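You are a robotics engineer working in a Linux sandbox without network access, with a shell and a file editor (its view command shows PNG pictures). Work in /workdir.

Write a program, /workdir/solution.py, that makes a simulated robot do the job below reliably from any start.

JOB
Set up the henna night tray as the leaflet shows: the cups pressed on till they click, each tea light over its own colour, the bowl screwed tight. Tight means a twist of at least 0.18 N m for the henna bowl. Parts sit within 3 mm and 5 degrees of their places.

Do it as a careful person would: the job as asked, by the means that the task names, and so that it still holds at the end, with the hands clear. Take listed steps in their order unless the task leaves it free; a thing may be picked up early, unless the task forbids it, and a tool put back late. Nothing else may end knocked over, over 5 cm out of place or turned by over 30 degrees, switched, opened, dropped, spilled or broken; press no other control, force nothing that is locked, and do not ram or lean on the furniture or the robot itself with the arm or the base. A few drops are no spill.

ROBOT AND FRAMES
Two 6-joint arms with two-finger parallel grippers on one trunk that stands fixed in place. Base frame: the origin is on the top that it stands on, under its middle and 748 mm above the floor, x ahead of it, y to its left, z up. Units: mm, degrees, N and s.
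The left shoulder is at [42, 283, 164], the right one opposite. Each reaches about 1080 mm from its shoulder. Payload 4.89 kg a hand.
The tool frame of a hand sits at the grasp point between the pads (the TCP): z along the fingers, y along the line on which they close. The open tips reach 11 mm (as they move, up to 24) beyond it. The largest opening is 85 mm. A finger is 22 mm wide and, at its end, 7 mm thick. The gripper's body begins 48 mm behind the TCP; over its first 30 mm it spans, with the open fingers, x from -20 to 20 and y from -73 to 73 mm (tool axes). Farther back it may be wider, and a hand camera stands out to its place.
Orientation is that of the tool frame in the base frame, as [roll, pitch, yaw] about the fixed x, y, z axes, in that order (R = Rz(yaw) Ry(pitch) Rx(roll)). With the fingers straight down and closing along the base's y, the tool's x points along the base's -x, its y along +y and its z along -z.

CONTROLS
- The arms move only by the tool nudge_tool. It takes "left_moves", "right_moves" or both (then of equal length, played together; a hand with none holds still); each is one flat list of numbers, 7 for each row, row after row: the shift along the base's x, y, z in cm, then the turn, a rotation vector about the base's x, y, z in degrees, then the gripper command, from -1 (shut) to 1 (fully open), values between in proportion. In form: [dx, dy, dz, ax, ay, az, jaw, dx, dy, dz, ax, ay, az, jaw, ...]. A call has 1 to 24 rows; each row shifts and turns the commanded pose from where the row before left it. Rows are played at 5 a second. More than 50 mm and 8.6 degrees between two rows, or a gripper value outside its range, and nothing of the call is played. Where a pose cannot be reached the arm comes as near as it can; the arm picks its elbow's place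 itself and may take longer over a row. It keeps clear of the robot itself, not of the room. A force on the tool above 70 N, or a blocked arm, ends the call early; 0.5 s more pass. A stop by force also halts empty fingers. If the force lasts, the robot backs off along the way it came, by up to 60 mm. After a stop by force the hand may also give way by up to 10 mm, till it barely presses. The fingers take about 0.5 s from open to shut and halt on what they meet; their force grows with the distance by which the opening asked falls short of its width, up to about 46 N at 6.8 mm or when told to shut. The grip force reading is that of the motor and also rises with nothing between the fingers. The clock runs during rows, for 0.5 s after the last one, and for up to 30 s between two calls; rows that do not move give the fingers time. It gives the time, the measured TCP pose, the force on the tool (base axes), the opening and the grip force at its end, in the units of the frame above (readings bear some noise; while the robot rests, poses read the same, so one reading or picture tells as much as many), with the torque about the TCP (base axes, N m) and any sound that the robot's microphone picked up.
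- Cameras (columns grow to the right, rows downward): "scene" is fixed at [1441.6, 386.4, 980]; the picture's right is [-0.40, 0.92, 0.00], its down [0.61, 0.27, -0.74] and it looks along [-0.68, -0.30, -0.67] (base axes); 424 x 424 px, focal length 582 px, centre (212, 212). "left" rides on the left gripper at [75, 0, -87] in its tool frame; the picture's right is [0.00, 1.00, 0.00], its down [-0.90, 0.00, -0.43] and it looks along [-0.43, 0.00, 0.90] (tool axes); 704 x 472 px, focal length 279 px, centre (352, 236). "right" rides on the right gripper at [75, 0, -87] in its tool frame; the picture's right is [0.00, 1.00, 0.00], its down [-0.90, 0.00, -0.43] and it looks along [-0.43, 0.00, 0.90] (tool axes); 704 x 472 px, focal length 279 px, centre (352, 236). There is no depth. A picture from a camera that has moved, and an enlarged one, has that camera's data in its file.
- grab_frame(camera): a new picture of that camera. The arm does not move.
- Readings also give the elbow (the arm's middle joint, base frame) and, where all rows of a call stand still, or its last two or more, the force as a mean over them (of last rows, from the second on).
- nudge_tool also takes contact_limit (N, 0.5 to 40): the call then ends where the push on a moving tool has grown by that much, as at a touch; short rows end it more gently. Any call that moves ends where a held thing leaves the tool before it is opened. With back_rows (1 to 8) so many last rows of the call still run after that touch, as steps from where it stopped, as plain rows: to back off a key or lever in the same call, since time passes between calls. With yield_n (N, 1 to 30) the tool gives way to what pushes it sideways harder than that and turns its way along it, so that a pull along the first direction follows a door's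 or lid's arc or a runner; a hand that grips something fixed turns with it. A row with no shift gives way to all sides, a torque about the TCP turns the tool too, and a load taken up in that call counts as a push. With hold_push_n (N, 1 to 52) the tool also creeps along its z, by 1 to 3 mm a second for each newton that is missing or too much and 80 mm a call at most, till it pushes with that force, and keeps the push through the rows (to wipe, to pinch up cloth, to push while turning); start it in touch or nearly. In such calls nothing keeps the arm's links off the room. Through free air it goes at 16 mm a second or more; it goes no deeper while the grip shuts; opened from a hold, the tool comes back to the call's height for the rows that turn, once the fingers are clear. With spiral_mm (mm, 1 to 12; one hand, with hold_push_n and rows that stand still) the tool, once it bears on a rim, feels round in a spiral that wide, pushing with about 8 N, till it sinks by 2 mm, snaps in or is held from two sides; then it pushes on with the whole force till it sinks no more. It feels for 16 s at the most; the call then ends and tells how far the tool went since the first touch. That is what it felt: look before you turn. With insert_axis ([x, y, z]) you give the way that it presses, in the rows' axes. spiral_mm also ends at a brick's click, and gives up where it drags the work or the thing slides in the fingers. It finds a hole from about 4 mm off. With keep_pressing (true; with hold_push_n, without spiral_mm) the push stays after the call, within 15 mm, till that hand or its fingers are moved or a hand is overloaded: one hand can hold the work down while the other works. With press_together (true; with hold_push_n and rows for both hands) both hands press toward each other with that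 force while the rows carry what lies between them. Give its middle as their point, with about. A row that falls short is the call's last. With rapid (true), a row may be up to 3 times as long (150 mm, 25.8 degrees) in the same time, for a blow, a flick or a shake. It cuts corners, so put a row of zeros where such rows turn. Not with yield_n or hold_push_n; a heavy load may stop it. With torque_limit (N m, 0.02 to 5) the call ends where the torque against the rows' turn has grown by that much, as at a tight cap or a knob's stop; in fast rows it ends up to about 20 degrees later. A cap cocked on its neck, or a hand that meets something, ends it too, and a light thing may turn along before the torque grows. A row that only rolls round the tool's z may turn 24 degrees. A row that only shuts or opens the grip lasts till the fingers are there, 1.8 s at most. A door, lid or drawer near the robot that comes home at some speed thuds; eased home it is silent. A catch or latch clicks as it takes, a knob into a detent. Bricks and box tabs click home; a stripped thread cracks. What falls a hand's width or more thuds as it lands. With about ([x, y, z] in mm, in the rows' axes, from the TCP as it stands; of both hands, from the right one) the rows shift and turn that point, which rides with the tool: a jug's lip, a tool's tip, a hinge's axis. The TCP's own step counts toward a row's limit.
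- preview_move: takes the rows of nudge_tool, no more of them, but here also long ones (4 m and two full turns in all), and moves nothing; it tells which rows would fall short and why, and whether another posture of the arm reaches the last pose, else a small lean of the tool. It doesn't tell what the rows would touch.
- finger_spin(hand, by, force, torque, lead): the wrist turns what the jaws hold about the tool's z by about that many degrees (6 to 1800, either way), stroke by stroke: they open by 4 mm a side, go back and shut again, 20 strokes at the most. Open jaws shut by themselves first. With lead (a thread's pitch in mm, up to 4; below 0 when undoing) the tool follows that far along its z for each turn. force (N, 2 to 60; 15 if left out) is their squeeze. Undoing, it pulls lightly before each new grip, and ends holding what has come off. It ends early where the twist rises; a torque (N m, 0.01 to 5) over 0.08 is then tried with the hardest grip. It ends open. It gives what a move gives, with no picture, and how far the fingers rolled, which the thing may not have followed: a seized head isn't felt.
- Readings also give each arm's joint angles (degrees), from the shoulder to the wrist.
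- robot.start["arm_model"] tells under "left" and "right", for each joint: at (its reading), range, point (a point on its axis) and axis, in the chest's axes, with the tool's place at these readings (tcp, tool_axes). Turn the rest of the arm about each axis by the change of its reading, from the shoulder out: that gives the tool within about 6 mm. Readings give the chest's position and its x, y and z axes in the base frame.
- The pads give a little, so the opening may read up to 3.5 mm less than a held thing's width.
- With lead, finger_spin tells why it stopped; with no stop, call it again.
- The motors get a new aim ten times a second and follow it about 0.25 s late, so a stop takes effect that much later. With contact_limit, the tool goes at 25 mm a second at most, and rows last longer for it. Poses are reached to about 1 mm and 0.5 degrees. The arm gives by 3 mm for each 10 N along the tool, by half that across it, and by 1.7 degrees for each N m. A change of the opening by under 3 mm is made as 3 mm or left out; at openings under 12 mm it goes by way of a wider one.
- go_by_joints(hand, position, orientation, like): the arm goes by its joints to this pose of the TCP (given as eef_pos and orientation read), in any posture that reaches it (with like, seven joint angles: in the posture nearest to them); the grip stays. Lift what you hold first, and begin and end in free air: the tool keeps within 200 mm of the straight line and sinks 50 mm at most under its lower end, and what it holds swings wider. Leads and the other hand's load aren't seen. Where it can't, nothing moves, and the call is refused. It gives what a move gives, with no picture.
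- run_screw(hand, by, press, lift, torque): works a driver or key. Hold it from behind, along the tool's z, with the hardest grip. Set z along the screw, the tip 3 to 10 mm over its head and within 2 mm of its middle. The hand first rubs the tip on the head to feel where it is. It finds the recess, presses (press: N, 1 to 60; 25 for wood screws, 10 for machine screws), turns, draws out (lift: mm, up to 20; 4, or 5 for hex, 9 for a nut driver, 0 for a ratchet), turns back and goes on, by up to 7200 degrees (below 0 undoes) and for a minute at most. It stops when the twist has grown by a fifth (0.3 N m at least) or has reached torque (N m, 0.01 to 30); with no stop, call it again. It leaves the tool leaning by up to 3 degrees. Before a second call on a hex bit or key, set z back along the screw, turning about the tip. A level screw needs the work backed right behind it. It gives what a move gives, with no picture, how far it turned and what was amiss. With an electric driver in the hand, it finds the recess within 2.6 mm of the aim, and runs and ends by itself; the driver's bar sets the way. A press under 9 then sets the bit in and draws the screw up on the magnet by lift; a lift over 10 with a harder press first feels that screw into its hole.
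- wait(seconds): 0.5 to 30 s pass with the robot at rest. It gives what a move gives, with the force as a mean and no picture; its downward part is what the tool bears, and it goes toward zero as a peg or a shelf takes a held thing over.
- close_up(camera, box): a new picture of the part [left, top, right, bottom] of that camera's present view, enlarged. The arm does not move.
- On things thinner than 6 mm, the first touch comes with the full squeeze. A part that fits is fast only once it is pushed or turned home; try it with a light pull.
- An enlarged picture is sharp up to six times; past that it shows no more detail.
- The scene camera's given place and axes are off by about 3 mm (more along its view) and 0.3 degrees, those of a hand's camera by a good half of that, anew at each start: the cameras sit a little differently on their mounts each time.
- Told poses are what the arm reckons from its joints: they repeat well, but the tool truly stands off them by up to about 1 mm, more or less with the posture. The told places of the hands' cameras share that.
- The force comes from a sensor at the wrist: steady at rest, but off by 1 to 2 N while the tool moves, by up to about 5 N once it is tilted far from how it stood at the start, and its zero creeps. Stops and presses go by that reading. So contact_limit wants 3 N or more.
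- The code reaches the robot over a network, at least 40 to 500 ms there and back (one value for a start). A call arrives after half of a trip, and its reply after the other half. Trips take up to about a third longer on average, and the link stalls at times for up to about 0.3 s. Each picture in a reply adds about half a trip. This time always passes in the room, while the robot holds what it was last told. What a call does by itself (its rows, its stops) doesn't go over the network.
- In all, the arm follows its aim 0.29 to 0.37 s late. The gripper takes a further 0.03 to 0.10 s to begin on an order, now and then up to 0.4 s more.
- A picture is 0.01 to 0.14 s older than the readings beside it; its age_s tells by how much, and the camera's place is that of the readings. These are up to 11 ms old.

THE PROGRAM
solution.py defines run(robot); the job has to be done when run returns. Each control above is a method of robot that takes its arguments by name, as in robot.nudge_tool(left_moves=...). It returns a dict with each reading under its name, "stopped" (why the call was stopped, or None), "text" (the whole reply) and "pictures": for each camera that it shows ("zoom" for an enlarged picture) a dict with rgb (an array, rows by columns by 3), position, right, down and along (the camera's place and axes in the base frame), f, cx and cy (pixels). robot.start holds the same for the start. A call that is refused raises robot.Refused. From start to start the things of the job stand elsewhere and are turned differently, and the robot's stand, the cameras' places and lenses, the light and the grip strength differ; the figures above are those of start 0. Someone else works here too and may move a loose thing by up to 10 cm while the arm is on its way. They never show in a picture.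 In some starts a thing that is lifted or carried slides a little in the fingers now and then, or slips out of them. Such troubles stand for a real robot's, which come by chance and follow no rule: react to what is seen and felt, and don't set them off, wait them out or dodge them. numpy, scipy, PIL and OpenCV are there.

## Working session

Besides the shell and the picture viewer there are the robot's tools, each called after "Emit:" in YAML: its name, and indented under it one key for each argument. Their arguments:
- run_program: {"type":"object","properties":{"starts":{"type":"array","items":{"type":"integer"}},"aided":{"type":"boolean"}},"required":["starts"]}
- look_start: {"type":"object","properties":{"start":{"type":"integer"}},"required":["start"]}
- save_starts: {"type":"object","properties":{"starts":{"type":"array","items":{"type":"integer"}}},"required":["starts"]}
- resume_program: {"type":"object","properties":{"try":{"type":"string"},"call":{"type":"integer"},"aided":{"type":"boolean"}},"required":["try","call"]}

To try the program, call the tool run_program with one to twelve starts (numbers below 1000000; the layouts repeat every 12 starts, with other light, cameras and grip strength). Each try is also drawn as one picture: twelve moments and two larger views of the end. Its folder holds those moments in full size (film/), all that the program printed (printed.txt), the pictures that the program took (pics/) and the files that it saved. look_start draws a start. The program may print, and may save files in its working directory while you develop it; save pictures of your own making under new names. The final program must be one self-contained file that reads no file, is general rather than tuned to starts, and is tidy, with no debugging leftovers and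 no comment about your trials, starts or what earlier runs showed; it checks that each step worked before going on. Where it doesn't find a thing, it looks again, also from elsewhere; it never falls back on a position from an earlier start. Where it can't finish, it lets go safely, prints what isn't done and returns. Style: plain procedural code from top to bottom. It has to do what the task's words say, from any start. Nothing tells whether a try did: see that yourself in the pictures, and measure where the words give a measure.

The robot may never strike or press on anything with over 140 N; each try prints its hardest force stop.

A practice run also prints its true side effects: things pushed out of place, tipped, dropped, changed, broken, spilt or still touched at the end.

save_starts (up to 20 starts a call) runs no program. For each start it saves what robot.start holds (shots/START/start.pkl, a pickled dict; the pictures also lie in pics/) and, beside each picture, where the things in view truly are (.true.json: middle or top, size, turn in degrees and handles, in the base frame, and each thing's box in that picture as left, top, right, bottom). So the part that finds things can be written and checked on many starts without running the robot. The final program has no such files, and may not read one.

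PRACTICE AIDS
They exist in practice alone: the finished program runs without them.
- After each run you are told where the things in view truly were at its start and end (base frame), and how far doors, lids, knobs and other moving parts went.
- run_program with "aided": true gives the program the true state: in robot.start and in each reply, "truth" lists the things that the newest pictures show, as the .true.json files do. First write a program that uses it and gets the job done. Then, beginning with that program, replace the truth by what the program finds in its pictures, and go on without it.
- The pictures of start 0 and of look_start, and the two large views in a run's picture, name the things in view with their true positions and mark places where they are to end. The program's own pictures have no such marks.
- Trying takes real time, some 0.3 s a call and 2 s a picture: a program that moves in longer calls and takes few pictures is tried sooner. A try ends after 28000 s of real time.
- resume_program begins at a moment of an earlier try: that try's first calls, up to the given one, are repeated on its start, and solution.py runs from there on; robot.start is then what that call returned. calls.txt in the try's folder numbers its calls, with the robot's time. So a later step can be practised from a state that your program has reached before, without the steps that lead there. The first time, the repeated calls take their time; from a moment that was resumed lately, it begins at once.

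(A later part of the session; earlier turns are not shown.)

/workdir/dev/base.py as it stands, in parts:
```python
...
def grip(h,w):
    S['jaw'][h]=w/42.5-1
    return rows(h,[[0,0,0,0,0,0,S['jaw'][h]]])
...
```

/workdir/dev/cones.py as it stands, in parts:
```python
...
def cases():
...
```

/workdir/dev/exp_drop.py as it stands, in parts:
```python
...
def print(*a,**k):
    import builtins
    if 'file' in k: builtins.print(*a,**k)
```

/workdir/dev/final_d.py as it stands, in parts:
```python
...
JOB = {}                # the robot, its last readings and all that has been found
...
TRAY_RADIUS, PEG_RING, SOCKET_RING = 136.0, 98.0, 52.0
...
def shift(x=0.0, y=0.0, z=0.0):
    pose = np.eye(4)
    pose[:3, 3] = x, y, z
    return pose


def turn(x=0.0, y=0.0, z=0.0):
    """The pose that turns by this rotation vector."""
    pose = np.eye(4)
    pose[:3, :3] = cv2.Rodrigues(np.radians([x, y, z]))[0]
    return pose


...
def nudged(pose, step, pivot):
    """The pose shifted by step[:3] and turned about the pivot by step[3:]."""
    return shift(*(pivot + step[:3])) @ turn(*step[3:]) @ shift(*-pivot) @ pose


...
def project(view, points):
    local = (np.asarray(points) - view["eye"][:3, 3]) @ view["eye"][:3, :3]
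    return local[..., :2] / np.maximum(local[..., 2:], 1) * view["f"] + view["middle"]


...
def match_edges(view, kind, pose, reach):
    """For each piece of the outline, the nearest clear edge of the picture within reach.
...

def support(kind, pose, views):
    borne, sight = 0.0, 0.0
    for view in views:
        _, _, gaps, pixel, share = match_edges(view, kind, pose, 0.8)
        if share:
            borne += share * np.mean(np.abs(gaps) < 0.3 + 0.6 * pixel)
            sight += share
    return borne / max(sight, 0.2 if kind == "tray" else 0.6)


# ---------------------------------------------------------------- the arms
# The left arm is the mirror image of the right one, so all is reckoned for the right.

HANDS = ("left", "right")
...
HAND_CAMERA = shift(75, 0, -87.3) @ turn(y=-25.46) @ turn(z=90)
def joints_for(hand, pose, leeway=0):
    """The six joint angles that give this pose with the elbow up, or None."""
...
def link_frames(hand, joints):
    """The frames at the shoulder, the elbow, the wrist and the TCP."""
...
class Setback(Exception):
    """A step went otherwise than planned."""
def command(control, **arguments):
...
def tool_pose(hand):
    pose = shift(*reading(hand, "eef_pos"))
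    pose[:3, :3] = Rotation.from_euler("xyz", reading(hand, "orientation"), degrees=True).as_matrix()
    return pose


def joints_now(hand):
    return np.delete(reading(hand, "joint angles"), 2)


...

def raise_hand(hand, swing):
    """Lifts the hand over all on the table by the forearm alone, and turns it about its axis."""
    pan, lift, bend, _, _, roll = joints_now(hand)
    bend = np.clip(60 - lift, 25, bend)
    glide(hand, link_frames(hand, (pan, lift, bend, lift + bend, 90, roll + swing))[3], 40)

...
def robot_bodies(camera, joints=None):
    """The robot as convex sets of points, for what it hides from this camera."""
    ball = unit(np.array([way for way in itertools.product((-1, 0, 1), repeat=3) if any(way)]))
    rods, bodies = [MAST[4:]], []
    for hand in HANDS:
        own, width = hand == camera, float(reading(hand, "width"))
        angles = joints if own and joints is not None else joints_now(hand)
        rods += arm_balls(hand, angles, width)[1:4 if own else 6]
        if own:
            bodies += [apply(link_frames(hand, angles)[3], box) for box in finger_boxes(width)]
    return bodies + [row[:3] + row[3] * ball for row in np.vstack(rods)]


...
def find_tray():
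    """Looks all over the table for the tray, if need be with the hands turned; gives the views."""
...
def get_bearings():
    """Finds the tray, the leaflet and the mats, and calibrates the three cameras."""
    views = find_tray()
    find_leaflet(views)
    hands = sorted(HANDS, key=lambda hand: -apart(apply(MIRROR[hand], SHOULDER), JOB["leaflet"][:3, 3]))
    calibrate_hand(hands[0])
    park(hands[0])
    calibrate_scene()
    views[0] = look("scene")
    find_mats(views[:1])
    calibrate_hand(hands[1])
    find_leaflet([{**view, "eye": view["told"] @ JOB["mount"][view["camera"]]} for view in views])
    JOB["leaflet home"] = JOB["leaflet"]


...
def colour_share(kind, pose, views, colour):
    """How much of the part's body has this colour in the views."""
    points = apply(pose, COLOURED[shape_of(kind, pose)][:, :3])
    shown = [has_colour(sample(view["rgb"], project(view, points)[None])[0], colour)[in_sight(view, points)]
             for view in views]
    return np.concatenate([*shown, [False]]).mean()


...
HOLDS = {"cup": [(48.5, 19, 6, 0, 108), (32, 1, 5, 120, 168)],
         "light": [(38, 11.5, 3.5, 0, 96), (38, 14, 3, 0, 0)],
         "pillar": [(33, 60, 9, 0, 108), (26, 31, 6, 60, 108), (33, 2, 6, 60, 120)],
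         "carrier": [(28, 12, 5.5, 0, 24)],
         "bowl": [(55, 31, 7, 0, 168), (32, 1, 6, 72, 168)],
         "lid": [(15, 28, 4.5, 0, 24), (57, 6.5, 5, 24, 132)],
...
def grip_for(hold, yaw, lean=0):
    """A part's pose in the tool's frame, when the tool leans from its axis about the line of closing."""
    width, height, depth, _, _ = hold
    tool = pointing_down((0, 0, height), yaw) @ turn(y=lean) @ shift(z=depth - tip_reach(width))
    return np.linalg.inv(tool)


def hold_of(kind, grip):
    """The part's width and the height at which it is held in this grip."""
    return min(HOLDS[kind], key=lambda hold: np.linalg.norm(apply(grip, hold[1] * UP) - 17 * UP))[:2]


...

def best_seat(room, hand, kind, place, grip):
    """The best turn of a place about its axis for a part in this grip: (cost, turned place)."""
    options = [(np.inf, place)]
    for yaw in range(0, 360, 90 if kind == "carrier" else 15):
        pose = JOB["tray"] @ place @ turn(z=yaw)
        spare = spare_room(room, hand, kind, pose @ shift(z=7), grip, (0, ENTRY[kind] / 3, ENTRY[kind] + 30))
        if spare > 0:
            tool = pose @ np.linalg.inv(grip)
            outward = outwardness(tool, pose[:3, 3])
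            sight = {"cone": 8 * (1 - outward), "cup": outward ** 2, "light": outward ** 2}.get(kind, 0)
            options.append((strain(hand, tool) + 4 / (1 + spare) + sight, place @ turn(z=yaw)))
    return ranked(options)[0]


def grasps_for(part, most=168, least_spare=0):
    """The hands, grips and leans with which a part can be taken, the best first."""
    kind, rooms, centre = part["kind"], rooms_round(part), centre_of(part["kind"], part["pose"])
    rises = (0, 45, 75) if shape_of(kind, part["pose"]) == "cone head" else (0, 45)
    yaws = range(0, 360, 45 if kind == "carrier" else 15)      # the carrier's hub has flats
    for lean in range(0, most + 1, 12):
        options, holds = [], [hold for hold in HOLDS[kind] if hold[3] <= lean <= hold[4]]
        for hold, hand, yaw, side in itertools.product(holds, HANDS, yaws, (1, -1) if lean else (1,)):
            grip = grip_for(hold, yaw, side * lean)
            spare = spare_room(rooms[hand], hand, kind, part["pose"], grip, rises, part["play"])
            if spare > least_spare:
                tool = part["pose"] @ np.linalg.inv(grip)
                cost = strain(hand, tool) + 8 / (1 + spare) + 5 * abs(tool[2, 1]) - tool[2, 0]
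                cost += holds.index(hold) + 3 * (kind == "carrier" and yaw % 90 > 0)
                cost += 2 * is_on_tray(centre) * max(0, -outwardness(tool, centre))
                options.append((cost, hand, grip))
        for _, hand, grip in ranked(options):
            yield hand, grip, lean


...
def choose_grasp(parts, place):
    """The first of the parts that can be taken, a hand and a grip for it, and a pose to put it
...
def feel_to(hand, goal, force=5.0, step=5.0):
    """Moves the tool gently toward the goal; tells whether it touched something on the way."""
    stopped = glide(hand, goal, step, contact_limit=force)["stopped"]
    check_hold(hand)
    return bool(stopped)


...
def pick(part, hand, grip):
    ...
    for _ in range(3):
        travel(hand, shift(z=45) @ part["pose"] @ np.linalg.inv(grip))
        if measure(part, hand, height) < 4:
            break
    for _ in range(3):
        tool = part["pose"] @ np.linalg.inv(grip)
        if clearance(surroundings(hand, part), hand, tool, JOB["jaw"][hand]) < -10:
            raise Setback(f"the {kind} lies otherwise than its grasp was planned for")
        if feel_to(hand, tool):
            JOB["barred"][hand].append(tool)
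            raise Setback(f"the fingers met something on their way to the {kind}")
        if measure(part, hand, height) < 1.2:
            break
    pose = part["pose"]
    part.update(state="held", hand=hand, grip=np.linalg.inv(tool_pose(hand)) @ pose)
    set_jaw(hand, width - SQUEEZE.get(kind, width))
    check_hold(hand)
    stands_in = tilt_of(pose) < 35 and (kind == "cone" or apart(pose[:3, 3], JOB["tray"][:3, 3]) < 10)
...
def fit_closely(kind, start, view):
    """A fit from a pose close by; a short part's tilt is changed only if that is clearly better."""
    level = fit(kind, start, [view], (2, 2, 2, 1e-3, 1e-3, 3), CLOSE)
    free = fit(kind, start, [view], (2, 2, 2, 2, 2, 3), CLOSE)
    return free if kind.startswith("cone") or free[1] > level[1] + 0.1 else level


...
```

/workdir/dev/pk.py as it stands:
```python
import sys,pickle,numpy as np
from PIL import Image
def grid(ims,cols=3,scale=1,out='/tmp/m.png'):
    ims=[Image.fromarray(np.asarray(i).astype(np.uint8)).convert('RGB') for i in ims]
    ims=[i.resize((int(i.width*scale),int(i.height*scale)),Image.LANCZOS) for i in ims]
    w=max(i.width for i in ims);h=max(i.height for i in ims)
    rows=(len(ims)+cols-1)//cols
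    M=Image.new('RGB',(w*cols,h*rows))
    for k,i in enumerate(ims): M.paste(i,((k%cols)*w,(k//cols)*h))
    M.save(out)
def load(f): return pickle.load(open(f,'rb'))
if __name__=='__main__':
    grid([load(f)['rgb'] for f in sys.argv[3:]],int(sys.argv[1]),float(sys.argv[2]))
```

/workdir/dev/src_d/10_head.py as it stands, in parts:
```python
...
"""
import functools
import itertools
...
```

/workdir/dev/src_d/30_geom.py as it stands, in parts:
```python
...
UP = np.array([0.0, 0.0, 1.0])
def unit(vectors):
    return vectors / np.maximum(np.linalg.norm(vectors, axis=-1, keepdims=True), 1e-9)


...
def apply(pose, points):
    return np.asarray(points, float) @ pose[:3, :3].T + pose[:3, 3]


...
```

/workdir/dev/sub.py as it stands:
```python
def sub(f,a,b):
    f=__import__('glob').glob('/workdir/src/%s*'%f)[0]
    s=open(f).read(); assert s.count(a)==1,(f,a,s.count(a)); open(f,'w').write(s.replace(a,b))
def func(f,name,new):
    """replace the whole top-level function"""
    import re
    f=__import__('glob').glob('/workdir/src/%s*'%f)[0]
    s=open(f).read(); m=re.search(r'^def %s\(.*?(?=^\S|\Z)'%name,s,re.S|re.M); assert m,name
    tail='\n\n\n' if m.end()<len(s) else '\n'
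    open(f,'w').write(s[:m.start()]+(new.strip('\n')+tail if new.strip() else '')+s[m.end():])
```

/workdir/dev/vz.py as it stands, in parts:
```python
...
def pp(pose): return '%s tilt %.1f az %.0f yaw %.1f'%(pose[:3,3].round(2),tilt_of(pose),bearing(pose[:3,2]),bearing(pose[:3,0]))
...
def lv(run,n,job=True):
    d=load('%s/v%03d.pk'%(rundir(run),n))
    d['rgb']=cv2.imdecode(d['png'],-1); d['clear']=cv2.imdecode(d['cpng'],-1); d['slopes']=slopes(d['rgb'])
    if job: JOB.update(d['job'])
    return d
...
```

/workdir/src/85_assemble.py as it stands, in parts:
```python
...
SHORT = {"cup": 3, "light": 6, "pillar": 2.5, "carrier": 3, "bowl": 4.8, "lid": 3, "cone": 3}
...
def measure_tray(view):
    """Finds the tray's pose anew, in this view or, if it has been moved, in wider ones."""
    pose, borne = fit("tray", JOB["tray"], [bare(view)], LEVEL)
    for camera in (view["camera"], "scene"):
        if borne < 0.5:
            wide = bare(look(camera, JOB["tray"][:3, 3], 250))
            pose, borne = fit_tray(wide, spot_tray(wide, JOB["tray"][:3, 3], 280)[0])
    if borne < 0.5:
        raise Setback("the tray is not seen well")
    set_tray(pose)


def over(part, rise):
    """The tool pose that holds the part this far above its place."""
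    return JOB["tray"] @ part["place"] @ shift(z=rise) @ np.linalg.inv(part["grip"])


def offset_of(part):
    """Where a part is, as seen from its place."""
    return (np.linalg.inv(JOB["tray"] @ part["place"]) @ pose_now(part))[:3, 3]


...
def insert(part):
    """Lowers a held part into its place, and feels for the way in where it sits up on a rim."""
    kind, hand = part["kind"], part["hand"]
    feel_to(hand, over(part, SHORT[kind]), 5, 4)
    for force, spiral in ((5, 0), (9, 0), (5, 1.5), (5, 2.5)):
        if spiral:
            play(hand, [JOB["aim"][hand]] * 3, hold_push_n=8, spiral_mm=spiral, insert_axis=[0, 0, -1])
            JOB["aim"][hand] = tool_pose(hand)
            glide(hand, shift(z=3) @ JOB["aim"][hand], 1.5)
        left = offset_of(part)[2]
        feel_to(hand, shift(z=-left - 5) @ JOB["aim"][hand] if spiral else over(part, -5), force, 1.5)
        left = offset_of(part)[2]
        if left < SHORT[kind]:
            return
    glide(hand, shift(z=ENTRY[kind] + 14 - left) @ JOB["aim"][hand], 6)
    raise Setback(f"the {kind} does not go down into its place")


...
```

View /workdir/shots/229/pics/000_scene.png

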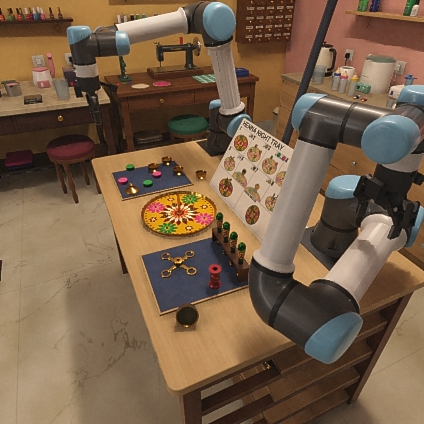

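```bash
cd /workdir && cat src/10_head.py src/30_geom.py dev/sub.py && cat > dev/e1.py <<'E'
import sys; sys.path.insert(0,'dev')
from sub import *
sub('64','''def raise_hand(hand, swing):''','''def unfold(hand):
    """Stretches an arm upward by its joints, if it stands in another posture than joints_for gives."""
    now, usual = joints_now(hand), joints_for(hand, tool_pose(hand), 4)
    if usual is not None and np.abs(usual - now).max() < 10:
        return
    stretched = np.array([np.clip(now[0], -160, 160), -10, 30, 20, 90, 0])
    for joints in np.linspace(now, stretched, 5)[1:]:
        pose = link_frames(hand, joints)[3]
        angles = Rotation.from_matrix(pose[:3, :3]).as_euler("xyz", degrees=True)
        with contextlib.suppress(Setback):
            command("go_by_joints", hand=hand, position=pose[:3, 3].tolist(), orientation=angles.tolist(),
                    like=np.insert(joints, 2, 0).tolist())
    JOB["aim"][hand] = tool_pose(hand)
    if np.abs(stretched - joints_now(hand)).max() > 10:
        raise Setback(f"the {hand} arm does not unfold")


def raise_hand(hand, swing):''')
sub('10','import functools','import contextlib\nimport functools')
sub('70','''    views = find_tray()
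''','''    for hand in HANDS:
        unfold(hand)
    views = find_tray()
''')
E
./py dev/e1.py && cat > dev/c2.py <<'E'
from cones import *
C=cases(); print(len(C))
out=[]
for c in C:
    for i,n in enumerate(c['views']):
        try: v=lv(c['run'],n)
        except Exception as e: continue
        p=next((p for p in JOB['parts'] if p['state']=='held'),None)
        if p is None or p['kind']!='cone': continue
        pose=tool_pose(p['hand'])@p['grip']
        ang=np.degrees(np.arccos(unit(v['eye'][:3,3]-apply(pose,90*UP))@pose[:3,2]))
        lean=np.degrees(np.arctan2(p['grip'][0,2],-p['grip'][2,2]))
        out.append((c['run'],n,i,round(lean),round(ang),hold_of('cone',p['grip'])[1],c['borne'][i],c['grips'][i].split(']')[1],c['lower']))
import collections
print(collections.Counter((int(round(o[3]/12)*12),o[5]) for o in out if o[2]==0))
for o in out:
    if o[2]>0 or o[4]<28: print(*o)
E
./py dev/c2.py
```

```text
"""Sets up the henna night tray in the leaflet's order: cups, tea lights, pillar, cone
carrier, bowl, lid, cones.

Things are found by laying their known outlines on the edges in the pictures. The painted
pattern of the tray calibrates the cameras. Lengths are in mm and angles in degrees; a pose
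is a 4 x 4 matrix, and a part's origin is the middle of its foot, with z along its axis.
"""
import functools
import itertools

import cv2
import numpy as np
from scipy import ndimage
from scipy.optimize import least_squares
from scipy.spatial.distance import cdist
from scipy.spatial.transform import Rotation


# ---------------------------------------------------------------- geometry

UP = np.array([0.0, 0.0, 1.0])


def unit(vectors):
    return vectors / np.maximum(np.linalg.norm(vectors, axis=-1, keepdims=True), 1e-9)


def shift(x=0.0, y=0.0, z=0.0):
    pose = np.eye(4)
    pose[:3, 3] = x, y, z
    return pose


def turn(x=0.0, y=0.0, z=0.0):
    """The pose that turns by this rotation vector."""
    pose = np.eye(4)
    pose[:3, :3] = cv2.Rodrigues(np.radians([x, y, z]))[0]
    return pose


def placed(position, pose):
    """The pose's orientation at another position."""
    pose = pose.copy()
    pose[:3, 3] = position
    return pose


def apply(pose, points):
    return np.asarray(points, float) @ pose[:3, :3].T + pose[:3, 3]


def nudged(pose, step, pivot):
    """The pose shifted by step[:3] and turned about the pivot by step[3:]."""
    return shift(*(pivot + step[:3])) @ turn(*step[3:]) @ shift(*-pivot) @ pose


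def difference(start, goal):
    """The shift and the rotation vector that lead from one pose to another."""
    spin = Rotation.from_matrix(goal[:3, :3] @ start[:3, :3].T).as_rotvec(degrees=True)
    return np.r_[goal[:3, 3] - start[:3, 3], spin]


def bearing(vector):
    return np.degrees(np.arctan2(vector[1], vector[0]))


def heading(angle):
    return turn(z=angle)[:3, 0]


def tilt_of(pose):
    return np.degrees(np.arccos(np.clip(pose[2, 2], -1, 1)))


def wrapped(angle, period=360):
    return (angle + period / 2) % period - period / 2


def best_of(results):
    """The pair (pose, score) with the highest score."""
    return max(results, key=lambda result: result[1])


def ranked(options):
    """The tuples in the order of their first items, the lowest first."""
    return sorted(options, key=lambda option: option[0])


def apart(a, b):
    """The distance of two points as seen from above."""
    return np.hypot(a[0] - b[0], a[1] - b[1])

def sub(f,a,b):
    f=__import__('glob').glob('/workdir/src/%s*'%f)[0]
    s=open(f).read(); assert s.count(a)==1,(f,a,s.count(a)); open(f,'w').write(s.replace(a,b))
def func(f,name,new):
    """replace the whole top-level function"""
    import re
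    f=__import__('glob').glob('/workdir/src/%s*'%f)[0]
    s=open(f).read(); m=re.search(r'^def %s\(.*?(?=^\S|\Z)'%name,s,re.S|re.M); assert m,name
    tail='\n\n\n' if m.end()<len(s) else '\n'
    open(f,'w').write(s[:m.start()]+(new.strip('\n')+tail if new.strip() else '')+s[m.end():])
272
Counter({(0, 103): 188, (-36, 103): 13, (-12, 103): 6, (-48, 103): 6, (12, 103): 3, (-60, 85): 3, (48, 103): 3, (-60, 103): 2})
(22, '54') 103 0 12 22 103 0.73  t167.8/2 y119.4 [ 0.45 -0.35 -0.66]
(26, '0') 125 1 -44 75 103 0.69  t134.9/-180 y179.9 None
(26, '0') 126 2 -45 75 103 0.71  t136.1/180 y-180.0 None
(26, '0') 127 3 -44 74 103 0.69  t131.7/-180 y-179.9 None
(26, '1') 95 1 4 30 103 0.79  t177.0/9 y-90.0 [ 0.71 -0.21 -0.31]
(26, '15') 91 1 4 29 103 0.77  t179.3/13 y-104.8 [-0.28  0.24  0.34]
(26, '15') 92 2 1 32 103 0.78  t179.6/10 y-104.8 [-0.28  0.24  0.34]
(26, '5') 120 1 -25 55 103 0.8  t154.8/-179 y179.6 None
(26, '5') 132 1 -29 59 103 0.7  t150.8/-178 y179.5 None
(26, '5') 137 1 -30 60 103 0.67  t150.4/180 y-179.9 None
(26, '7') 119 1 -32 62 103 0.71  t147.3/-179 y179.9 None
(26, '7') 127 1 -33 64 103 0.7  t146.3/-180 y-179.9 None
(33, '56') 116 1 -64 93 103 0.68  t118.4/-180 y-170.6 [ 0.57 -0.1   0.76]
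(33, '84') 102 1 -34 65 103 0.79  t146.7/-179 y179.9 [ 1.19  0.21 -1.75]
(33, '94') 131 0 46 9 103 0.87  t134.0/0 y3.5 None
(33, '94') 132 0 46 10 103 0.74  t134.8/1 y3.4 [-1.01  0.88 -4.93]
(37, '140') 82 1 4 29 103 0.76  t176.1/-8 y-150.0 [-0.   0.8  0.6]
(44, '208') 97 1 5 28 103 0.76  t174.9/3 y75.1 None
(44, '210') 94 0 12 22 103 0.76  t167.7/1 y104.4 [-0.32 -0.39 -0.62]
(54, '234') 101 0 12 22 103 0.76  t155.2/0 y117.5 [-0.81 -0.09 -4.12]
(54, '234') 102 1 25 10 103 0.84  t155.2/0 y117.5 [-0.81 -0.09 -4.12]
(54, '238') 97 0 44 9 103 0.72  t135.6/-0 y3.9 [-5.87 -3.44 -4.94]
```

```bash
cd /workdir && cat > dev/c3.py <<'E'
from cones import *
def sup2(kind,pose,view):
    P,N,g,px,share=match_edges(view,kind,pose,.8)
    if not share: return 0
    q=project(view,P)*px
    w=1/(cdist(q,q)<1.5).sum(1)
    return np.average(np.abs(g)<.3+.6*px,weights=w)*share/max(share,.6)
def ang(v,pose): return np.degrees(np.arccos(unit(v['eye'][:3,3]-apply(pose,90*UP))@pose[:3,2]))
if __name__=='__main__':
  C=cases()
  sel=[(c['run'],c['views'][0]) for c in C if c['views'] and c['borne'][0]<.69 and c['run'][0]>22]
  print(len(sel))
  for run,n in sel[::2]+[((54,'234'),101),((22,'54'),103),((44,'210'),94)]:
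    v=lv(run,n); p=next((p for p in JOB['parts'] if p['state']=='held'),None)
    tool=tool_pose(p['hand']); pose=tool@p['grip']; hold=apply(pose,hold_of('cone',p['grip'])[1]*UP)
    s=''
    for swing in (0,5,-5,12,-12,20):
        f,b=fit_closely('cone',nudged(pose,np.r_[0,0,0,swing*tool[:3,1]],hold),v)
        s+=' | %2.0f %.2f %.2f'%(ang(v,f),b,sup2('cone',f,v))
    print(run,n,'%.0f'%ang(v,pose),s)
E
./py dev/c3.py
```

```text
7
(26, '15') 107 65  | 65 0.64 0.75 | 70 0.50 0.51 | 59 0.65 0.71 | 76 0.43 0.50 | 54 0.55 0.56 | 84 0.32 0.32
(26, '5') 119 65  | 64 0.60 0.62 | 70 0.44 0.50 | 61 0.60 0.71 | 77 0.25 0.24 | 53 0.56 0.54 | 84 0.35 0.40
(28, '107') 103 33  | 33 0.67 0.79 | 36 0.60 0.65 | 29 0.55 0.63 | 44 0.25 0.28 | 23 0.39 0.37 | 53 0.31 0.35
(44, '208') 96 33  | 33 0.67 0.79 | 37 0.55 0.59 | 30 0.65 0.68 | 44 0.31 0.32 | 22 0.36 0.35 | 52 0.38 0.39
(54, '234') 101 22  | 21 0.66 0.75 | 26 0.36 0.35 | 18 0.59 0.59 | 34 0.32 0.42 | 10 0.76 0.30 | 39 0.39 0.41
(22, '54') 103 22  | 22 0.73 0.82 | 26 0.37 0.39 | 18 0.61 0.63 | 34 0.30 0.35 | 11 0.76 0.30 | 40 0.42 0.45
(44, '210') 94 22  | 22 0.75 0.84 | 25 0.46 0.60 | 19 0.63 0.66 | 34 0.30 0.35 | 12 0.67 0.30 | 40 0.40 0.41
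```

```bash
cd /workdir && cat > dev/e2.py <<'E'
import sys; sys.path.insert(0,'dev')
from sub import *
func('50','support','''def support(kind, pose, views):
    """The share of the outline that the views bear out; a cone's bands count once where they coincide."""
    borne, sight = 0.0, 0.0
    for view in views:
        points, _, gaps, pixel, share = match_edges(view, kind, pose, 0.8)
        if share:
            spots = project(view, points) * pixel
            weights = 1 / (cdist(spots, spots) < 1.5).sum(axis=1) if kind == "cone" else None
            borne += share * np.average(np.abs(gaps) < 0.3 + 0.6 * pixel, weights=weights)
            sight += share
    return borne / max(sight, 0.2 if kind == "tray" else 0.6)
''')
sub('80','''def best_seat(''','''def is_end_on(kind, grip):
    """Whether the hand's camera would look along a cone in this grip, which hides its tilt."""
    return kind == "cone" and unit(HAND_CAMERA[:3, 3] - apply(grip, 90 * UP)) @ grip[:3, 2] > 0.95


def best_seat(''')
sub('80','''            if spare > least_spare:
''','''            if spare > least_spare and not is_end_on(kind, grip):
''')
sub('85','''        left = offset_of(part)[2]
        if left < SHORT[kind]:
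            return
''','''        left = offset_of(part)[2]
        if left < SHORT[kind]:
            break
    if left < SHORT[kind] and (kind != "cone" or touched and np.hypot(*offset_of(part)[:2]) < 4):
        return
''')
sub('85','''        feel_to(hand, shift(z=-left - 5) @ JOB["aim"][hand] if spiral else over(part, -5), force, 1.5)
''','''        goal = shift(z=-left - 5) @ JOB["aim"][hand] if spiral else over(part, -5)
        touched = feel_to(hand, goal, force, 1.5)
''')
sub('85','''    if borne < 0.5:
        return False
''','''    if borne < 0.5 or part["colour"] and colour_share(kind, pose, [view], part["colour"]) < 0.2:
        return False
''')
E
./py dev/e2.py; cat > dev/c4.py <<'E'
from vz import *
import re,os
for h in HOLDS['cone']:
    print(h,[l for l in range(-132,133,12) if h[3]<=abs(l)<=h[4] and is_end_on('cone',grip_for(h,0,l))])
# colour shares at seats
S={}
for d in sorted(glob.glob('runs/0[3-9]*_start*')):
    if not os.path.exists(d+'/log.txt') or not glob.glob(d+'/v*.pk'): continue
    run=(int(d[5:8]),d.split('start')[1])
    for l in open(d+'/log.txt'):
        m=re.search(r'v(\d+) .*SEAT True (light|pillar) ',l)
        if m:
            try: v=lv(run,int(m[1]))
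            except Exception: continue
            p=max((p for p in JOB['parts'] if p['state']=='set' and p['kind']==m[2]),key=lambda p:p.get('step',0))
            S.setdefault((m[2],p['colour']),[]).append((colour_share(m[2],JOB['tray']@p['place'],[v],p['colour']),run,int(m[1])))
for k,v in S.items(): print(k,len(v),[(round(float(a),2),b,c) for a,b,c in sorted(v)[:4]],np.median([a[0] for a in v]))
E
./py dev/c4.py; grep -n "choose_grasp" runs/054_start238/log.txt | tail -3 | cut -c1-260; grep -n "choose_grasp" runs/033_start94/log.txt | tail -4 | cut -c1-260
```

```text
(23, 103, 8, 0, 108) [24, 36, 48]
(23, 103, 3, 36, 108) [36, 48]
(21, 85, 3, 48, 108) [48]
(17, 60, 3, 60, 120) []
(13, 42, 2, 84, 132) []
(11, 30, 1.5, 84, 132) []
('light', 'pink') 49 [(0.97, (32, '6'), 116), (0.97, (33, '29'), 44), (0.97, (33, '29'), 52), (0.97, (33, '50'), 43)] 0.9666666666666667
('light', 'green') 49 [(0.97, (33, '29'), 48), (0.97, (33, '29'), 56), (0.97, (33, '50'), 47), (0.97, (33, '50'), 57)] 0.9666666666666667
('pillar', 'red') 23 [(0.67, (33, '84'), 57), (0.85, (37, '140'), 60), (0.85, (54, '238'), 62), (0.89, (44, '213'), 58)] 0.9259259259259259
491:[317 v87 721s r1063] = choose_grasp ((<cone green loose [464.3, 341.8, 2.9] t0.7/135 y97.3>), [-0.0, -52.0, 0.0] t0.0/0 y-90.0) -> (<cone green loose [464.3, 341.8, 2.9] t0.7/135 y97.3>, left, [0.0, -0.0, 118.7] t180.0/90 y180.0, None)  
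510:[329 v92 743s r1094] = choose_grasp ((<cone green loose [522.2, 266.7, 5.4] t85.3/-55 y-55.0>), [-0.0, -52.0, 0.0] t0.0/0 y-90.0) -> (<cone green loose [522.2, 266.7, 5.4] t85.3/-55 y-55.0>, left, [60.5, -0.0, 104.1] t144.0/180 y180.0, None)  
521:[334 v93 768s r1108] = choose_grasp ((<cone green loose [521.8, 266.9, 2.7] t84.3/-55 y-82.0>), [-0.0, -52.0, 0.0] t0.0/0 y-90.0) -> (<cone green loose [521.8, 266.9, 2.7] t84.3/-55 y-82.0>, left, [-76.5, -0.0, 89.7] t132.0/0 y-0.0, None)  
633:[401 v116 980s r1975] = choose_grasp ((<cone green loose [461.4, 292.5, 5.9] t0.4/-158 y-0.0>, <cone green loose [462.7, 342.8, 6.2] t0.9/-22 y0.0>), [-52.0, 0.0, 0.0] t0.0/0 y180.0) -> (<cone green loose [461.4, 292.5, 5.9] t0.4/-158 y-0.0>, left, [-0.0, 
656:[415 v120 1010s r2018] = choose_grasp ((<cone green loose [462.7, 342.8, 6.2] t0.9/-22 y0.0>), [-0.0, -52.0, 0.0] t0.0/0 y-90.0) -> (<cone green loose [462.7, 342.8, 6.2] t0.9/-22 y0.0>, left, [0.0, -0.0, 118.7] t180.0/90 y-90.0, None)  
679:[429 v125 1035s r2072] = choose_grasp ((<cone green loose [530.7, 257.0, 7.7] t84.5/-61 y-40.6>), [-0.0, -52.0, 0.0] t0.0/0 y-90.0) -> (<cone green loose [530.7, 257.0, 7.7] t84.5/-61 y-40.6>, left, [60.5, -0.0, 104.1] t144.0/180 y180.0, None)  
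689:[433 v126 1065s r2098] = choose_grasp ((<cone green loose [530.5, 257.2, 4.6] t84.2/-61 y-87.8>), [-0.0, -52.0, 0.0] t0.0/0 y-90.0) -> (<cone green loose [530.5, 257.2, 4.6] t84.2/-61 y-87.8>, left, [-76.5, -0.0, 89.7] t132.0/0 y-0.0, None)  
```

```bash
cd /workdir && sed -n 510,521p runs/054_start238/log.txt | cut -c1-330; cat > dev/c5.py <<'E'
from vz import *
import time
for run,n in (((54,'238'),93),((33,'94'),126)):
    v=lv(run,n+1)
    print({h:[pp(b) for b in JOB['barred'][h]] for h in HANDS})
    ps=[p for p in JOB['parts'] if p['kind']=='cone' and p['state']=='loose']
    for barred in (JOB['barred'],):
        t=time.time()
        try:
            r=choose_grasp(ps,turn(z=270)@shift(SOCKET_RING)); print(r[1],pp(r[2]),r[3] is not None and pp(r[3]),time.time()-t)
        except Exception as e: print(repr(e))
E
./py dev/c5.py
```

```text
[329 v92 743s r1094] = choose_grasp ((<cone green loose [522.2, 266.7, 5.4] t85.3/-55 y-55.0>), [-0.0, -52.0, 0.0] t0.0/0 y-90.0) -> (<cone green loose [522.2, 266.7, 5.4] t85.3/-55 y-55.0>, left, [60.5, -0.0, 104.1] t144.0/180 y180.0, None)  
[329 v92 743s r1094] > pick (<cone green loose [522.2, 266.7, 5.4] t85.3/-55 y-55.0>, left, [60.5, -0.0, 104.1] t144.0/180 y180.0)
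[330 v92 760s r1101]    . nudge_ l 24  [589.3, 169.6, 113.6] [-180.0, -49.4, 125.3] F [-1.6, 2.0, 0.4] Mz -0.04 w 40.9 0.0 
[331 v92 761s r1102]    . nudge_ l 2  [590.0, 169.4, 72.3] [180.0, -49.3, 125.3] F [-0.8, 1.6, 0.6] Mz 0.01 w 40.9 0.1 
[332 v93 761s r1103] = measure (<cone green loose [521.8, 266.9, 2.7] t84.3/-55 y-82.0>, left, 103) -> 1.35 borne 0.79 
[333 v93 765s r1105]    . nudge_ l 10 {'contact_limit': 5.0} [589.9, 170.0, 27.4] [-176.2, -48.2, 122.0] F [-1.2, 1.8, 1.6] Mz 0.01 w 40.9 0.1 ['stopped in row 10 (left hand): TOUCH']
[333 v93 765s r1105] !! pick Setback('the fingers met something on their way to the cone') 
[333 v93 765s r1105] > back_off (left)
[334 v93 768s r1107]    . nudge_ l 10 {'contact_limit': 15} [589.9, 170.3, 72.4] [-176.2, -48.1, 122.0] F [-1.1, 1.5, 0.2] Mz -0.03 w 41.2 0.0 
[334 v93 768s r1107] > back_off (right)
[334 v93 768s r1107] > seek (cone)
[334 v93 768s r1108] = choose_grasp ((<cone green loose [521.8, 266.9, 2.7] t84.3/-55 y-82.0>), [-0.0, -52.0, 0.0] t0.0/0 y-90.0) -> (<cone green loose [521.8, 266.9, 2.7] t84.3/-55 y-82.0>, left, [-76.5, -0.0, 89.7] t132.0/0 y-0.0, None)  
{'left': ['[589.95 170.61  26.61] tilt 131.6 az 127 yaw 121.5'], 'right': []}
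left [89.2  -0.   72.23] tilt 120.0 az 180 yaw 180.0 False 0.5417654514312744
{'left': ['[587.87 154.11  28.84] tilt 131.7 az 121 yaw 115.3'], 'right': []}
left [89.2  -0.   72.23] tilt 120.0 az 180 yaw 180.0 False 0.5495924949645996
```

```bash
cd /workdir && cat > dev/e3.py <<'E'
import sys; sys.path.insert(0,'dev')
from sub import *
sub('80','''        if feel_to(hand, tool):
''','''        if feel_to(hand, tool) and np.linalg.norm((tool - tool_pose(hand))[:3, 3]) > 1.5:
''')
E
./py dev/e3.py; ./mk && ./lint; cat dev/exp_main.py dev/exp_path.py; for s in 228 230 232; do echo == $s; grep -E "= measure_tray|> screw_bowl|> press_cup|> line_up|tighten|finger" runs/054_start$s/log.txt | awk '{ if ($0 ~ /measure_tray/) print $1,$2,$(NF-4),$(NF-3),$NF; else print $1,$2,$5,$6,$7,$8 }' | uniq -f2 | awk '{printf "%s | ", $0}' | fold -w 4000 | tail -c 1500; echo; done
```

```text
2152 solution.py

_persist=persist
def persist(action,*a):
    if 'CK' in globals() and (action.__name__ in('get_bearings','survey') or action.__name__=='carry_out' and not FROM<=a[0]<TO): return True
    r=_persist(action,*a)
    if action.__name__=='survey':
        for p in JOB['parts']: log(_short(p),p['merit'])
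    if r and action.__name__ in('survey','carry_out'): checkpoint(str(a[0]+1) if a else '0')
    return r
_begin=begin
def begin(robot):
    restore(robot,CK) if 'CK' in globals() else _begin(robot)
_run=run
def run(robot):
    try: _run(robot)
    except Exception as e: log('!! CRASH',_tb.format_exc()); return
    log('END leaflet',difference(JOB['leaflet home'],JOB['leaflet']))

_find_path=find_path
def find_path(room,hand,start,goal,width,load=None):
    r=_find_path(room,hand,start,goal,width,load)
    if r is None: _pk.dump((_state(),(room,hand,start,goal,width,load)),open('nopath_%d.pk'%_D['n'],'wb'))
    return r
== 228
v31 [358.1, 48.5, y47.3 | [91 v31 > press_cup (<cup set | [104 v33 > line_up (<cup held | [107 v34 [358.0, 48.8, y47.3 | [113 v35 [358.0, 48.9, y47.3 | [113 v35 > press_cup (<cup set | [122 v36 !! pick Setback('the fingers | [138 v42 > line_up (<light pink | [141 v43 [357.6, 48.2, y47.3 | [147 v44 [357.6, 48.3, y47.4 | [153 v46 > line_up (<light green | [155 v47 [357.9, 48.6, y47.4 | [161 v48 [358.2, 48.5, y47.3 | [167 v50 > line_up (<light pink | [169 v51 [358.0, 48.3, y47.3 | [175 v52 [358.1, 48.5, y47.3 | [181 v54 > line_up (<light green | [183 v55 [358.1, 48.8, y47.3 | [189 v56 [358.1, 48.9, y47.3 | [208 v60 > line_up (<pillar red | [210 v61 [358.9, 48.9, y47.3 | [216 v62 [359.0, 48.7, y47.3 | [222 v64 > line_up (<carrier held | [224 v65 [359.0, 48.4, y47.3 | [230 v66 [359.1, 48.3, y47.3 | [247 v70 > line_up (<bowl held | [249 v71 [359.2, 48.5, y47.3 | [255 v72 [358.9, 48.9, y47.3 | [255 v72 > screw_bowl (<bowl set | [258 v72 . finger r 0 | [265 v74 [357.3, 47.2, y56.3 | [272 v74 = tighten (right) -> | [281 v76 > line_up (<lid held | [283 v77 [356.3, 47.2, y56.4 | [289 v78 [356.2, 47.1, y56.4 | [295 v80 > line_up (<cone green | [298 v81 [356.4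, 47.0, y56.4 | [304 v82 [356.3, 47.0, y56.4 | [310 v84 > line_up (<cone green | [312 v85 [356.2, 47.1, y56.4 | [318 v86 [356.3, 47.3, y56.3 | [324 v88 > line_up (<cone green | [326 v89 [356.5, 47.1, y56.4 | [332 v90 [356.2, 47.2, y56.3 | [340 v92 > line_up (<cone green | [342 v93 [357.2, 47.6, y56.3 | [348 v94 [356.9, 47.6, y56.3 | 
== 230
2, y-41.4 | [94 v31 > press_cup (<cup set | [118 v37 > line_up (<cup held | [120 v38 [362.1, -28.2, y-41.4 | [126 v39 [362.4, -28.4, y-41.4 | [126 v39 > press_cup (<cup set | [138 v41 > line_up (<light pink | [140 v42 [362.6, -28.1, y-41.4 | [146 v43 [362.6, -28.2, y-41.4 | [152 v45 > line_up (<light green | [154 v46 [362.0, -28.1, y-41.4 | [160 v47 [362.0, -28.2, y-41.5 | [166 v49 > line_up (<light pink | [169 v50 [362.5, -28.6, y-41.4 | [175 v51 [362.7, -28.7, y-41.4 | [194 v55 > line_up (<light green | [196 v56 [362.3, -28.6, y-41.4 | [202 v57 [362.1, -28.4, y-41.4 | [220 v61 > line_up (<pillar red | [222 v62 [362.4, -27.9, y-41.4 | [228 v63 [362.4, -28.2, y-41.4 | [234 v65 > line_up (<carrier held | [236 v66 [362.4, -28.1, y-41.4 | [242 v67 [362.4, -28.0, y-41.4 | [259 v71 > line_up (<bowl held | [261 v72 [362.5, -28.2, y-41.4 | [267 v73 [363.1, -28.1, y-41.5 | [267 v73 > screw_bowl (<bowl set | [270 v73 . finger r 0 | [277 v75 [360.8, -29.2, y-30.9 | [284 v75 = tighten (right) -> | [292 v77 > line_up (<lid held | [294 v78 [361.0, -29.1, y-31.2 | [300 v79 [361.0, -29.2, y-31.2 | [306 v81 > line_up (<cone green | [308 v82 [360.9, -29.0, y-31.1 | [314 v83 [361.0, -28.9, y-31.2 | [320 v85 > line_up (<cone green | [323 v86 [360.8, -29.2, y-31.2 | [329 v87 [360.6, -29.0, y-31.1 | [335 v89 > line_up (<cone green | [337 v90 [360.7, -29.1, y-31.2 | [343 v91 [360.9, -29.2, y-31.2 | [351 v94 > line_up (<cone green | [353 v95 [361.0, -29.3,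 y-31.2 | [359 v96 [361.1, -29.2, y-31.2 | 
== 232
2 v34 [357.9, 20.6, y47.3 | [102 v34 > press_cup (<cup set | [115 v36 > line_up (<cup held | [117 v37 [358.0, 20.7, y47.3 | [123 v38 [357.9, 20.6, y47.3 | [123 v38 > press_cup (<cup set | [135 v40 > line_up (<light pink | [137 v41 [358.3, 20.2, y47.3 | [143 v42 [358.1, 20.3, y47.3 | [149 v44 > line_up (<light green | [151 v45 [357.9, 20.9, y47.3 | [157 v46 [357.8, 21.0, y47.3 | [159 v47 [357.9, 20.9, y47.3 | [165 v49 > line_up (<light pink | [168 v50 [358.0, 20.5, y47.3 | [174 v51 [358.0, 20.4, y47.3 | [191 v55 > line_up (<light green | [193 v56 [358.0, 20.7, y47.3 | [199 v57 [357.8, 20.5, y47.3 | [225 v67 > line_up (<pillar red | [227 v68 [357.7, 20.5, y47.3 | [233 v69 [358.1, 20.8, y47.3 | [239 v71 > line_up (<carrier held | [241 v72 [357.9, 20.4, y47.3 | [247 v73 [358.0, 20.4, y47.3 | [281 v79 > line_up (<bowl held | [283 v80 [358.4, 20.4, y47.2 | [289 v81 [358.4, 19.5, y47.2 | [289 v81 > screw_bowl (<bowl set | [292 v81 . finger r 0 | [298 v82 [356.6, 17.1, y47.1 | [307 v82 = tighten (right) -> | [316 v84 > line_up (<lid held | [318 v85 [356.2, 16.7, y46.1 | [324 v86 [356.6, 16.4, y46.1 | [330 v88 > line_up (<cone green | [333 v89 [356.1, 16.7, y46.1 | [339 v90 [356.4, 16.4, y46.1 | [354 v96 > line_up (<cone green | [356 v97 [356.2, 16.5, y46.1 | [362 v98 [356.3, 16.6, y46.1 | [368 v100 > line_up (<cone green | [370 v101 [356.4, 16.6, y46.1 | [376 v102 [356.3, 16.7, y46.1 | [382 v104 > line_up (<cone green | [384 v105 [356.3, 16.6, y46.1 | [390 v106 [356.5, 16.8, y46.1 | 
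```

```bash
cd /workdir && grep -E "^\[(25[5-9]|26[0-9]|27[0-2]) " runs/054_start228/log.txt | cut -c1-420; grep -h "finger " runs/054_start23[0259]/log.txt | cut -c1-20,150-480
```

```text
[255 v72 558s r626] = measure_tray (v72) -> None borne 0.90 [358.9, 48.9, -2.5] t0.0/18 y47.3
[255 v72 558s r626] SEAT True bowl [-0.02  0.13  3.42] 0.0 0.89
[255 v72 558s r626] > screw_bowl (<bowl  set [358.9, 49.0, 80.9] t0.0/18 y17.3>)
[256 v72 561s r627]    . nudge_ r 4  [358.9, 49.3, 165.6] [179.9, 0.0, -136.6] F [0.3, -0.7, -0.9] Mz -0.02 w 73.6 0.0 
[257 v72 564s r628]    . nudge_ r 9 {'contact_limit': 5.0} [358.5, 49.3, 124.9] [179.8, -0.1, -136.5] F [0.8, -0.4, -0.3] Mz 0.01 w 73.6 0.1 
[258 v72 630s r718]    . finger r 0 {'by': 1000, 'force': 25, 'torque': 0.08, 'lead': 1.0} [358.0, 48.2, 122.7] [-179.9, -0.8, 123.2] F [0.7, -0.2, -0.5] Mz 0.02 w 68.8 0.1 ['fingers rolled: 1000.0', 'strokes: 7']
[259 v72 632s r719]    . nudge_ r 1  [357.9, 48.2, 122.6] [-179.9, -0.8, 123.2] F [0.8, -0.5, -0.5] Mz 0.01 w 72.8 0.0 
[260 v72 636s r721]    . nudge_ r 17  [357.4, 48.1, 122.5] [179.3, 0.3, -137.0] F [0.5, -1.0, -0.4] Mz -0.01 w 72.8 0.0 
[261 v72 677s r786]    . finger r 0 {'by': 1000, 'force': 25, 'torque': 0.08, 'lead': 1.0} [356.9, 47.2, 120.5] [179.7, 0.1, -172.1] F [1.4, -0.7, -0.4] Mz 0.0 w 67.6 0.0 ['fingers rolled: 428.0', 'strokes: 5', 'stopped: the twist at the wrist rose to the torque asked for']
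[262 v72 678s r787]    . nudge_ r 1  [356.9, 47.2, 120.5] [179.7, 0.1, -172.1] F [1.1, -0.8, -0.5] Mz 0.0 w 73.6 0.0 
[263 v72 680s r788]    . nudge_ r 6  [356.9, 47.3, 120.4] [179.6, 0.1, -136.3] F [0.8, -1.0, -0.7] Mz -0.01 w 73.6 0.0 
[265 v74 680s r790] = spot_tray (v74, [358.93, 48.87, -2.53], 280) -> ([357.9, 47.9, -2.5] t0.0/0 y56.3, 0.49) borne 0.21 
[265 v74 680s r790] = fit_tray (v74, [357.9, 47.9, -2.5] t0.0/0 y56.3) -> ([357.3, 47.2, -2.5] t0.0/126 y56.3, 0.90) borne 0.90 
[265 v74 680s r790] = measure_tray (v73) -> None  [357.3, 47.2, -2.5] t0.0/126 y56.3
[265 v74 680s r790] SEAT True bowl [ 0.06  0.1  -0.46] 0.0 0.85
[266 v74 684s r794]    . nudge_ r 1  [356.8, 47.2, 120.6] [179.7, 0.0, -136.5] F [2.4, -2.0, -0.3] Mz -0.21 w 54.8 45.7 
[267 v74 686s r797]    . nudge_ r 2  [356.9, 47.2, 120.4] [179.8, 0.1, -136.6] F [0.7, -2.9, 4.4] Mz -0.27 w 54.8 45.3 
[268 v74 687s r799]    . nudge_ r 1  [356.9, 47.3, 120.3] [179.8, 0.1, -137.0] F [-0.8, -1.4, 4.4] Mz 0.65 w 54.4 45.2 
[269 v74 688s r802]    . nudge_ r 1  [357.7, 47.9, 120.0] [-180.0, 0.3, -139.8] F [2.2, 0.7, 3.3] Mz 0.33 w 54.4 44.0 
[270 v74 689s r804]    . nudge_ r 1  [357.9, 48.0, 119.9] [180.0, 0.4, -141.4] F [4.4, -0.4, 3.7] Mz 0.23 w 54.0 43.2 
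[271 v74 690s r807]    . nudge_ r 1  [357.5, 47.7, 119.8] [179.8, 0.1, -143.2] F [1.9, -1.8, 3.5] Mz 0.56 w 54.0 42.6 
[272 v74 692s r809]    . nudge_ r 1  [357.3, 47.5, 119.7] [179.8, 0.3, -144.8] F [2.4, -1.5, 3.2] Mz 0.81 w 54.0 42.8 
[272 v74 692s r809] = tighten (right) -> True  
[270 v73 682s r813] -0.7] Mz 0.01 w 68.8 0.2 ['fingers rolled: 1000.0', 'strokes: 7']
[273 v73 729s r885]  -0.5] Mz 0.02 w 68.1 0.0 ['fingers rolled: 427.0', 'strokes: 5', 'stopped: the twist at the wrist rose to the torque asked for']
[292 v81 649s r1015]] Mz -0.01 w 68.8 0.0 ['fingers rolled: 1000.0', 'strokes: 7']
[295 v81 694s r1083].2] Mz -0.02 w 67.9 0.2 ['fingers rolled: 427.0', 'strokes: 5', 'stopped: the twist at the wrist rose to the torque asked for']
[257 v70 545s r685]  Mz -0.01 w 68.8 0.1 ['fingers rolled: 1000.0', 'strokes: 7']
[260 v70 587s r742] 1] Mz -0.01 w 68.1 0.0 ['fingers rolled: 431.0', 'strokes: 5', 'stopped: the twist at the wrist rose to the torque asked for']
[286 v74 693s r998] -0.2] Mz -0.01 w 68.4 0.1 ['fingers rolled: 1000.0', 'strokes: 7']
[289 v74 741s r1064]0.0] Mz -0.01 w 68.9 0.0 ['fingers rolled: 428.0', 'strokes: 5', 'stopped: the twist at the wrist rose to the torque asked for']
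```

```bash
cd /workdir && ./mk dev/hooks.py dev/exp_main.py dev/exp_path.py; df -h . | tail -1
```

```text
2247 solution.py
/dev/vda        252G   14G   68G  17% /
```

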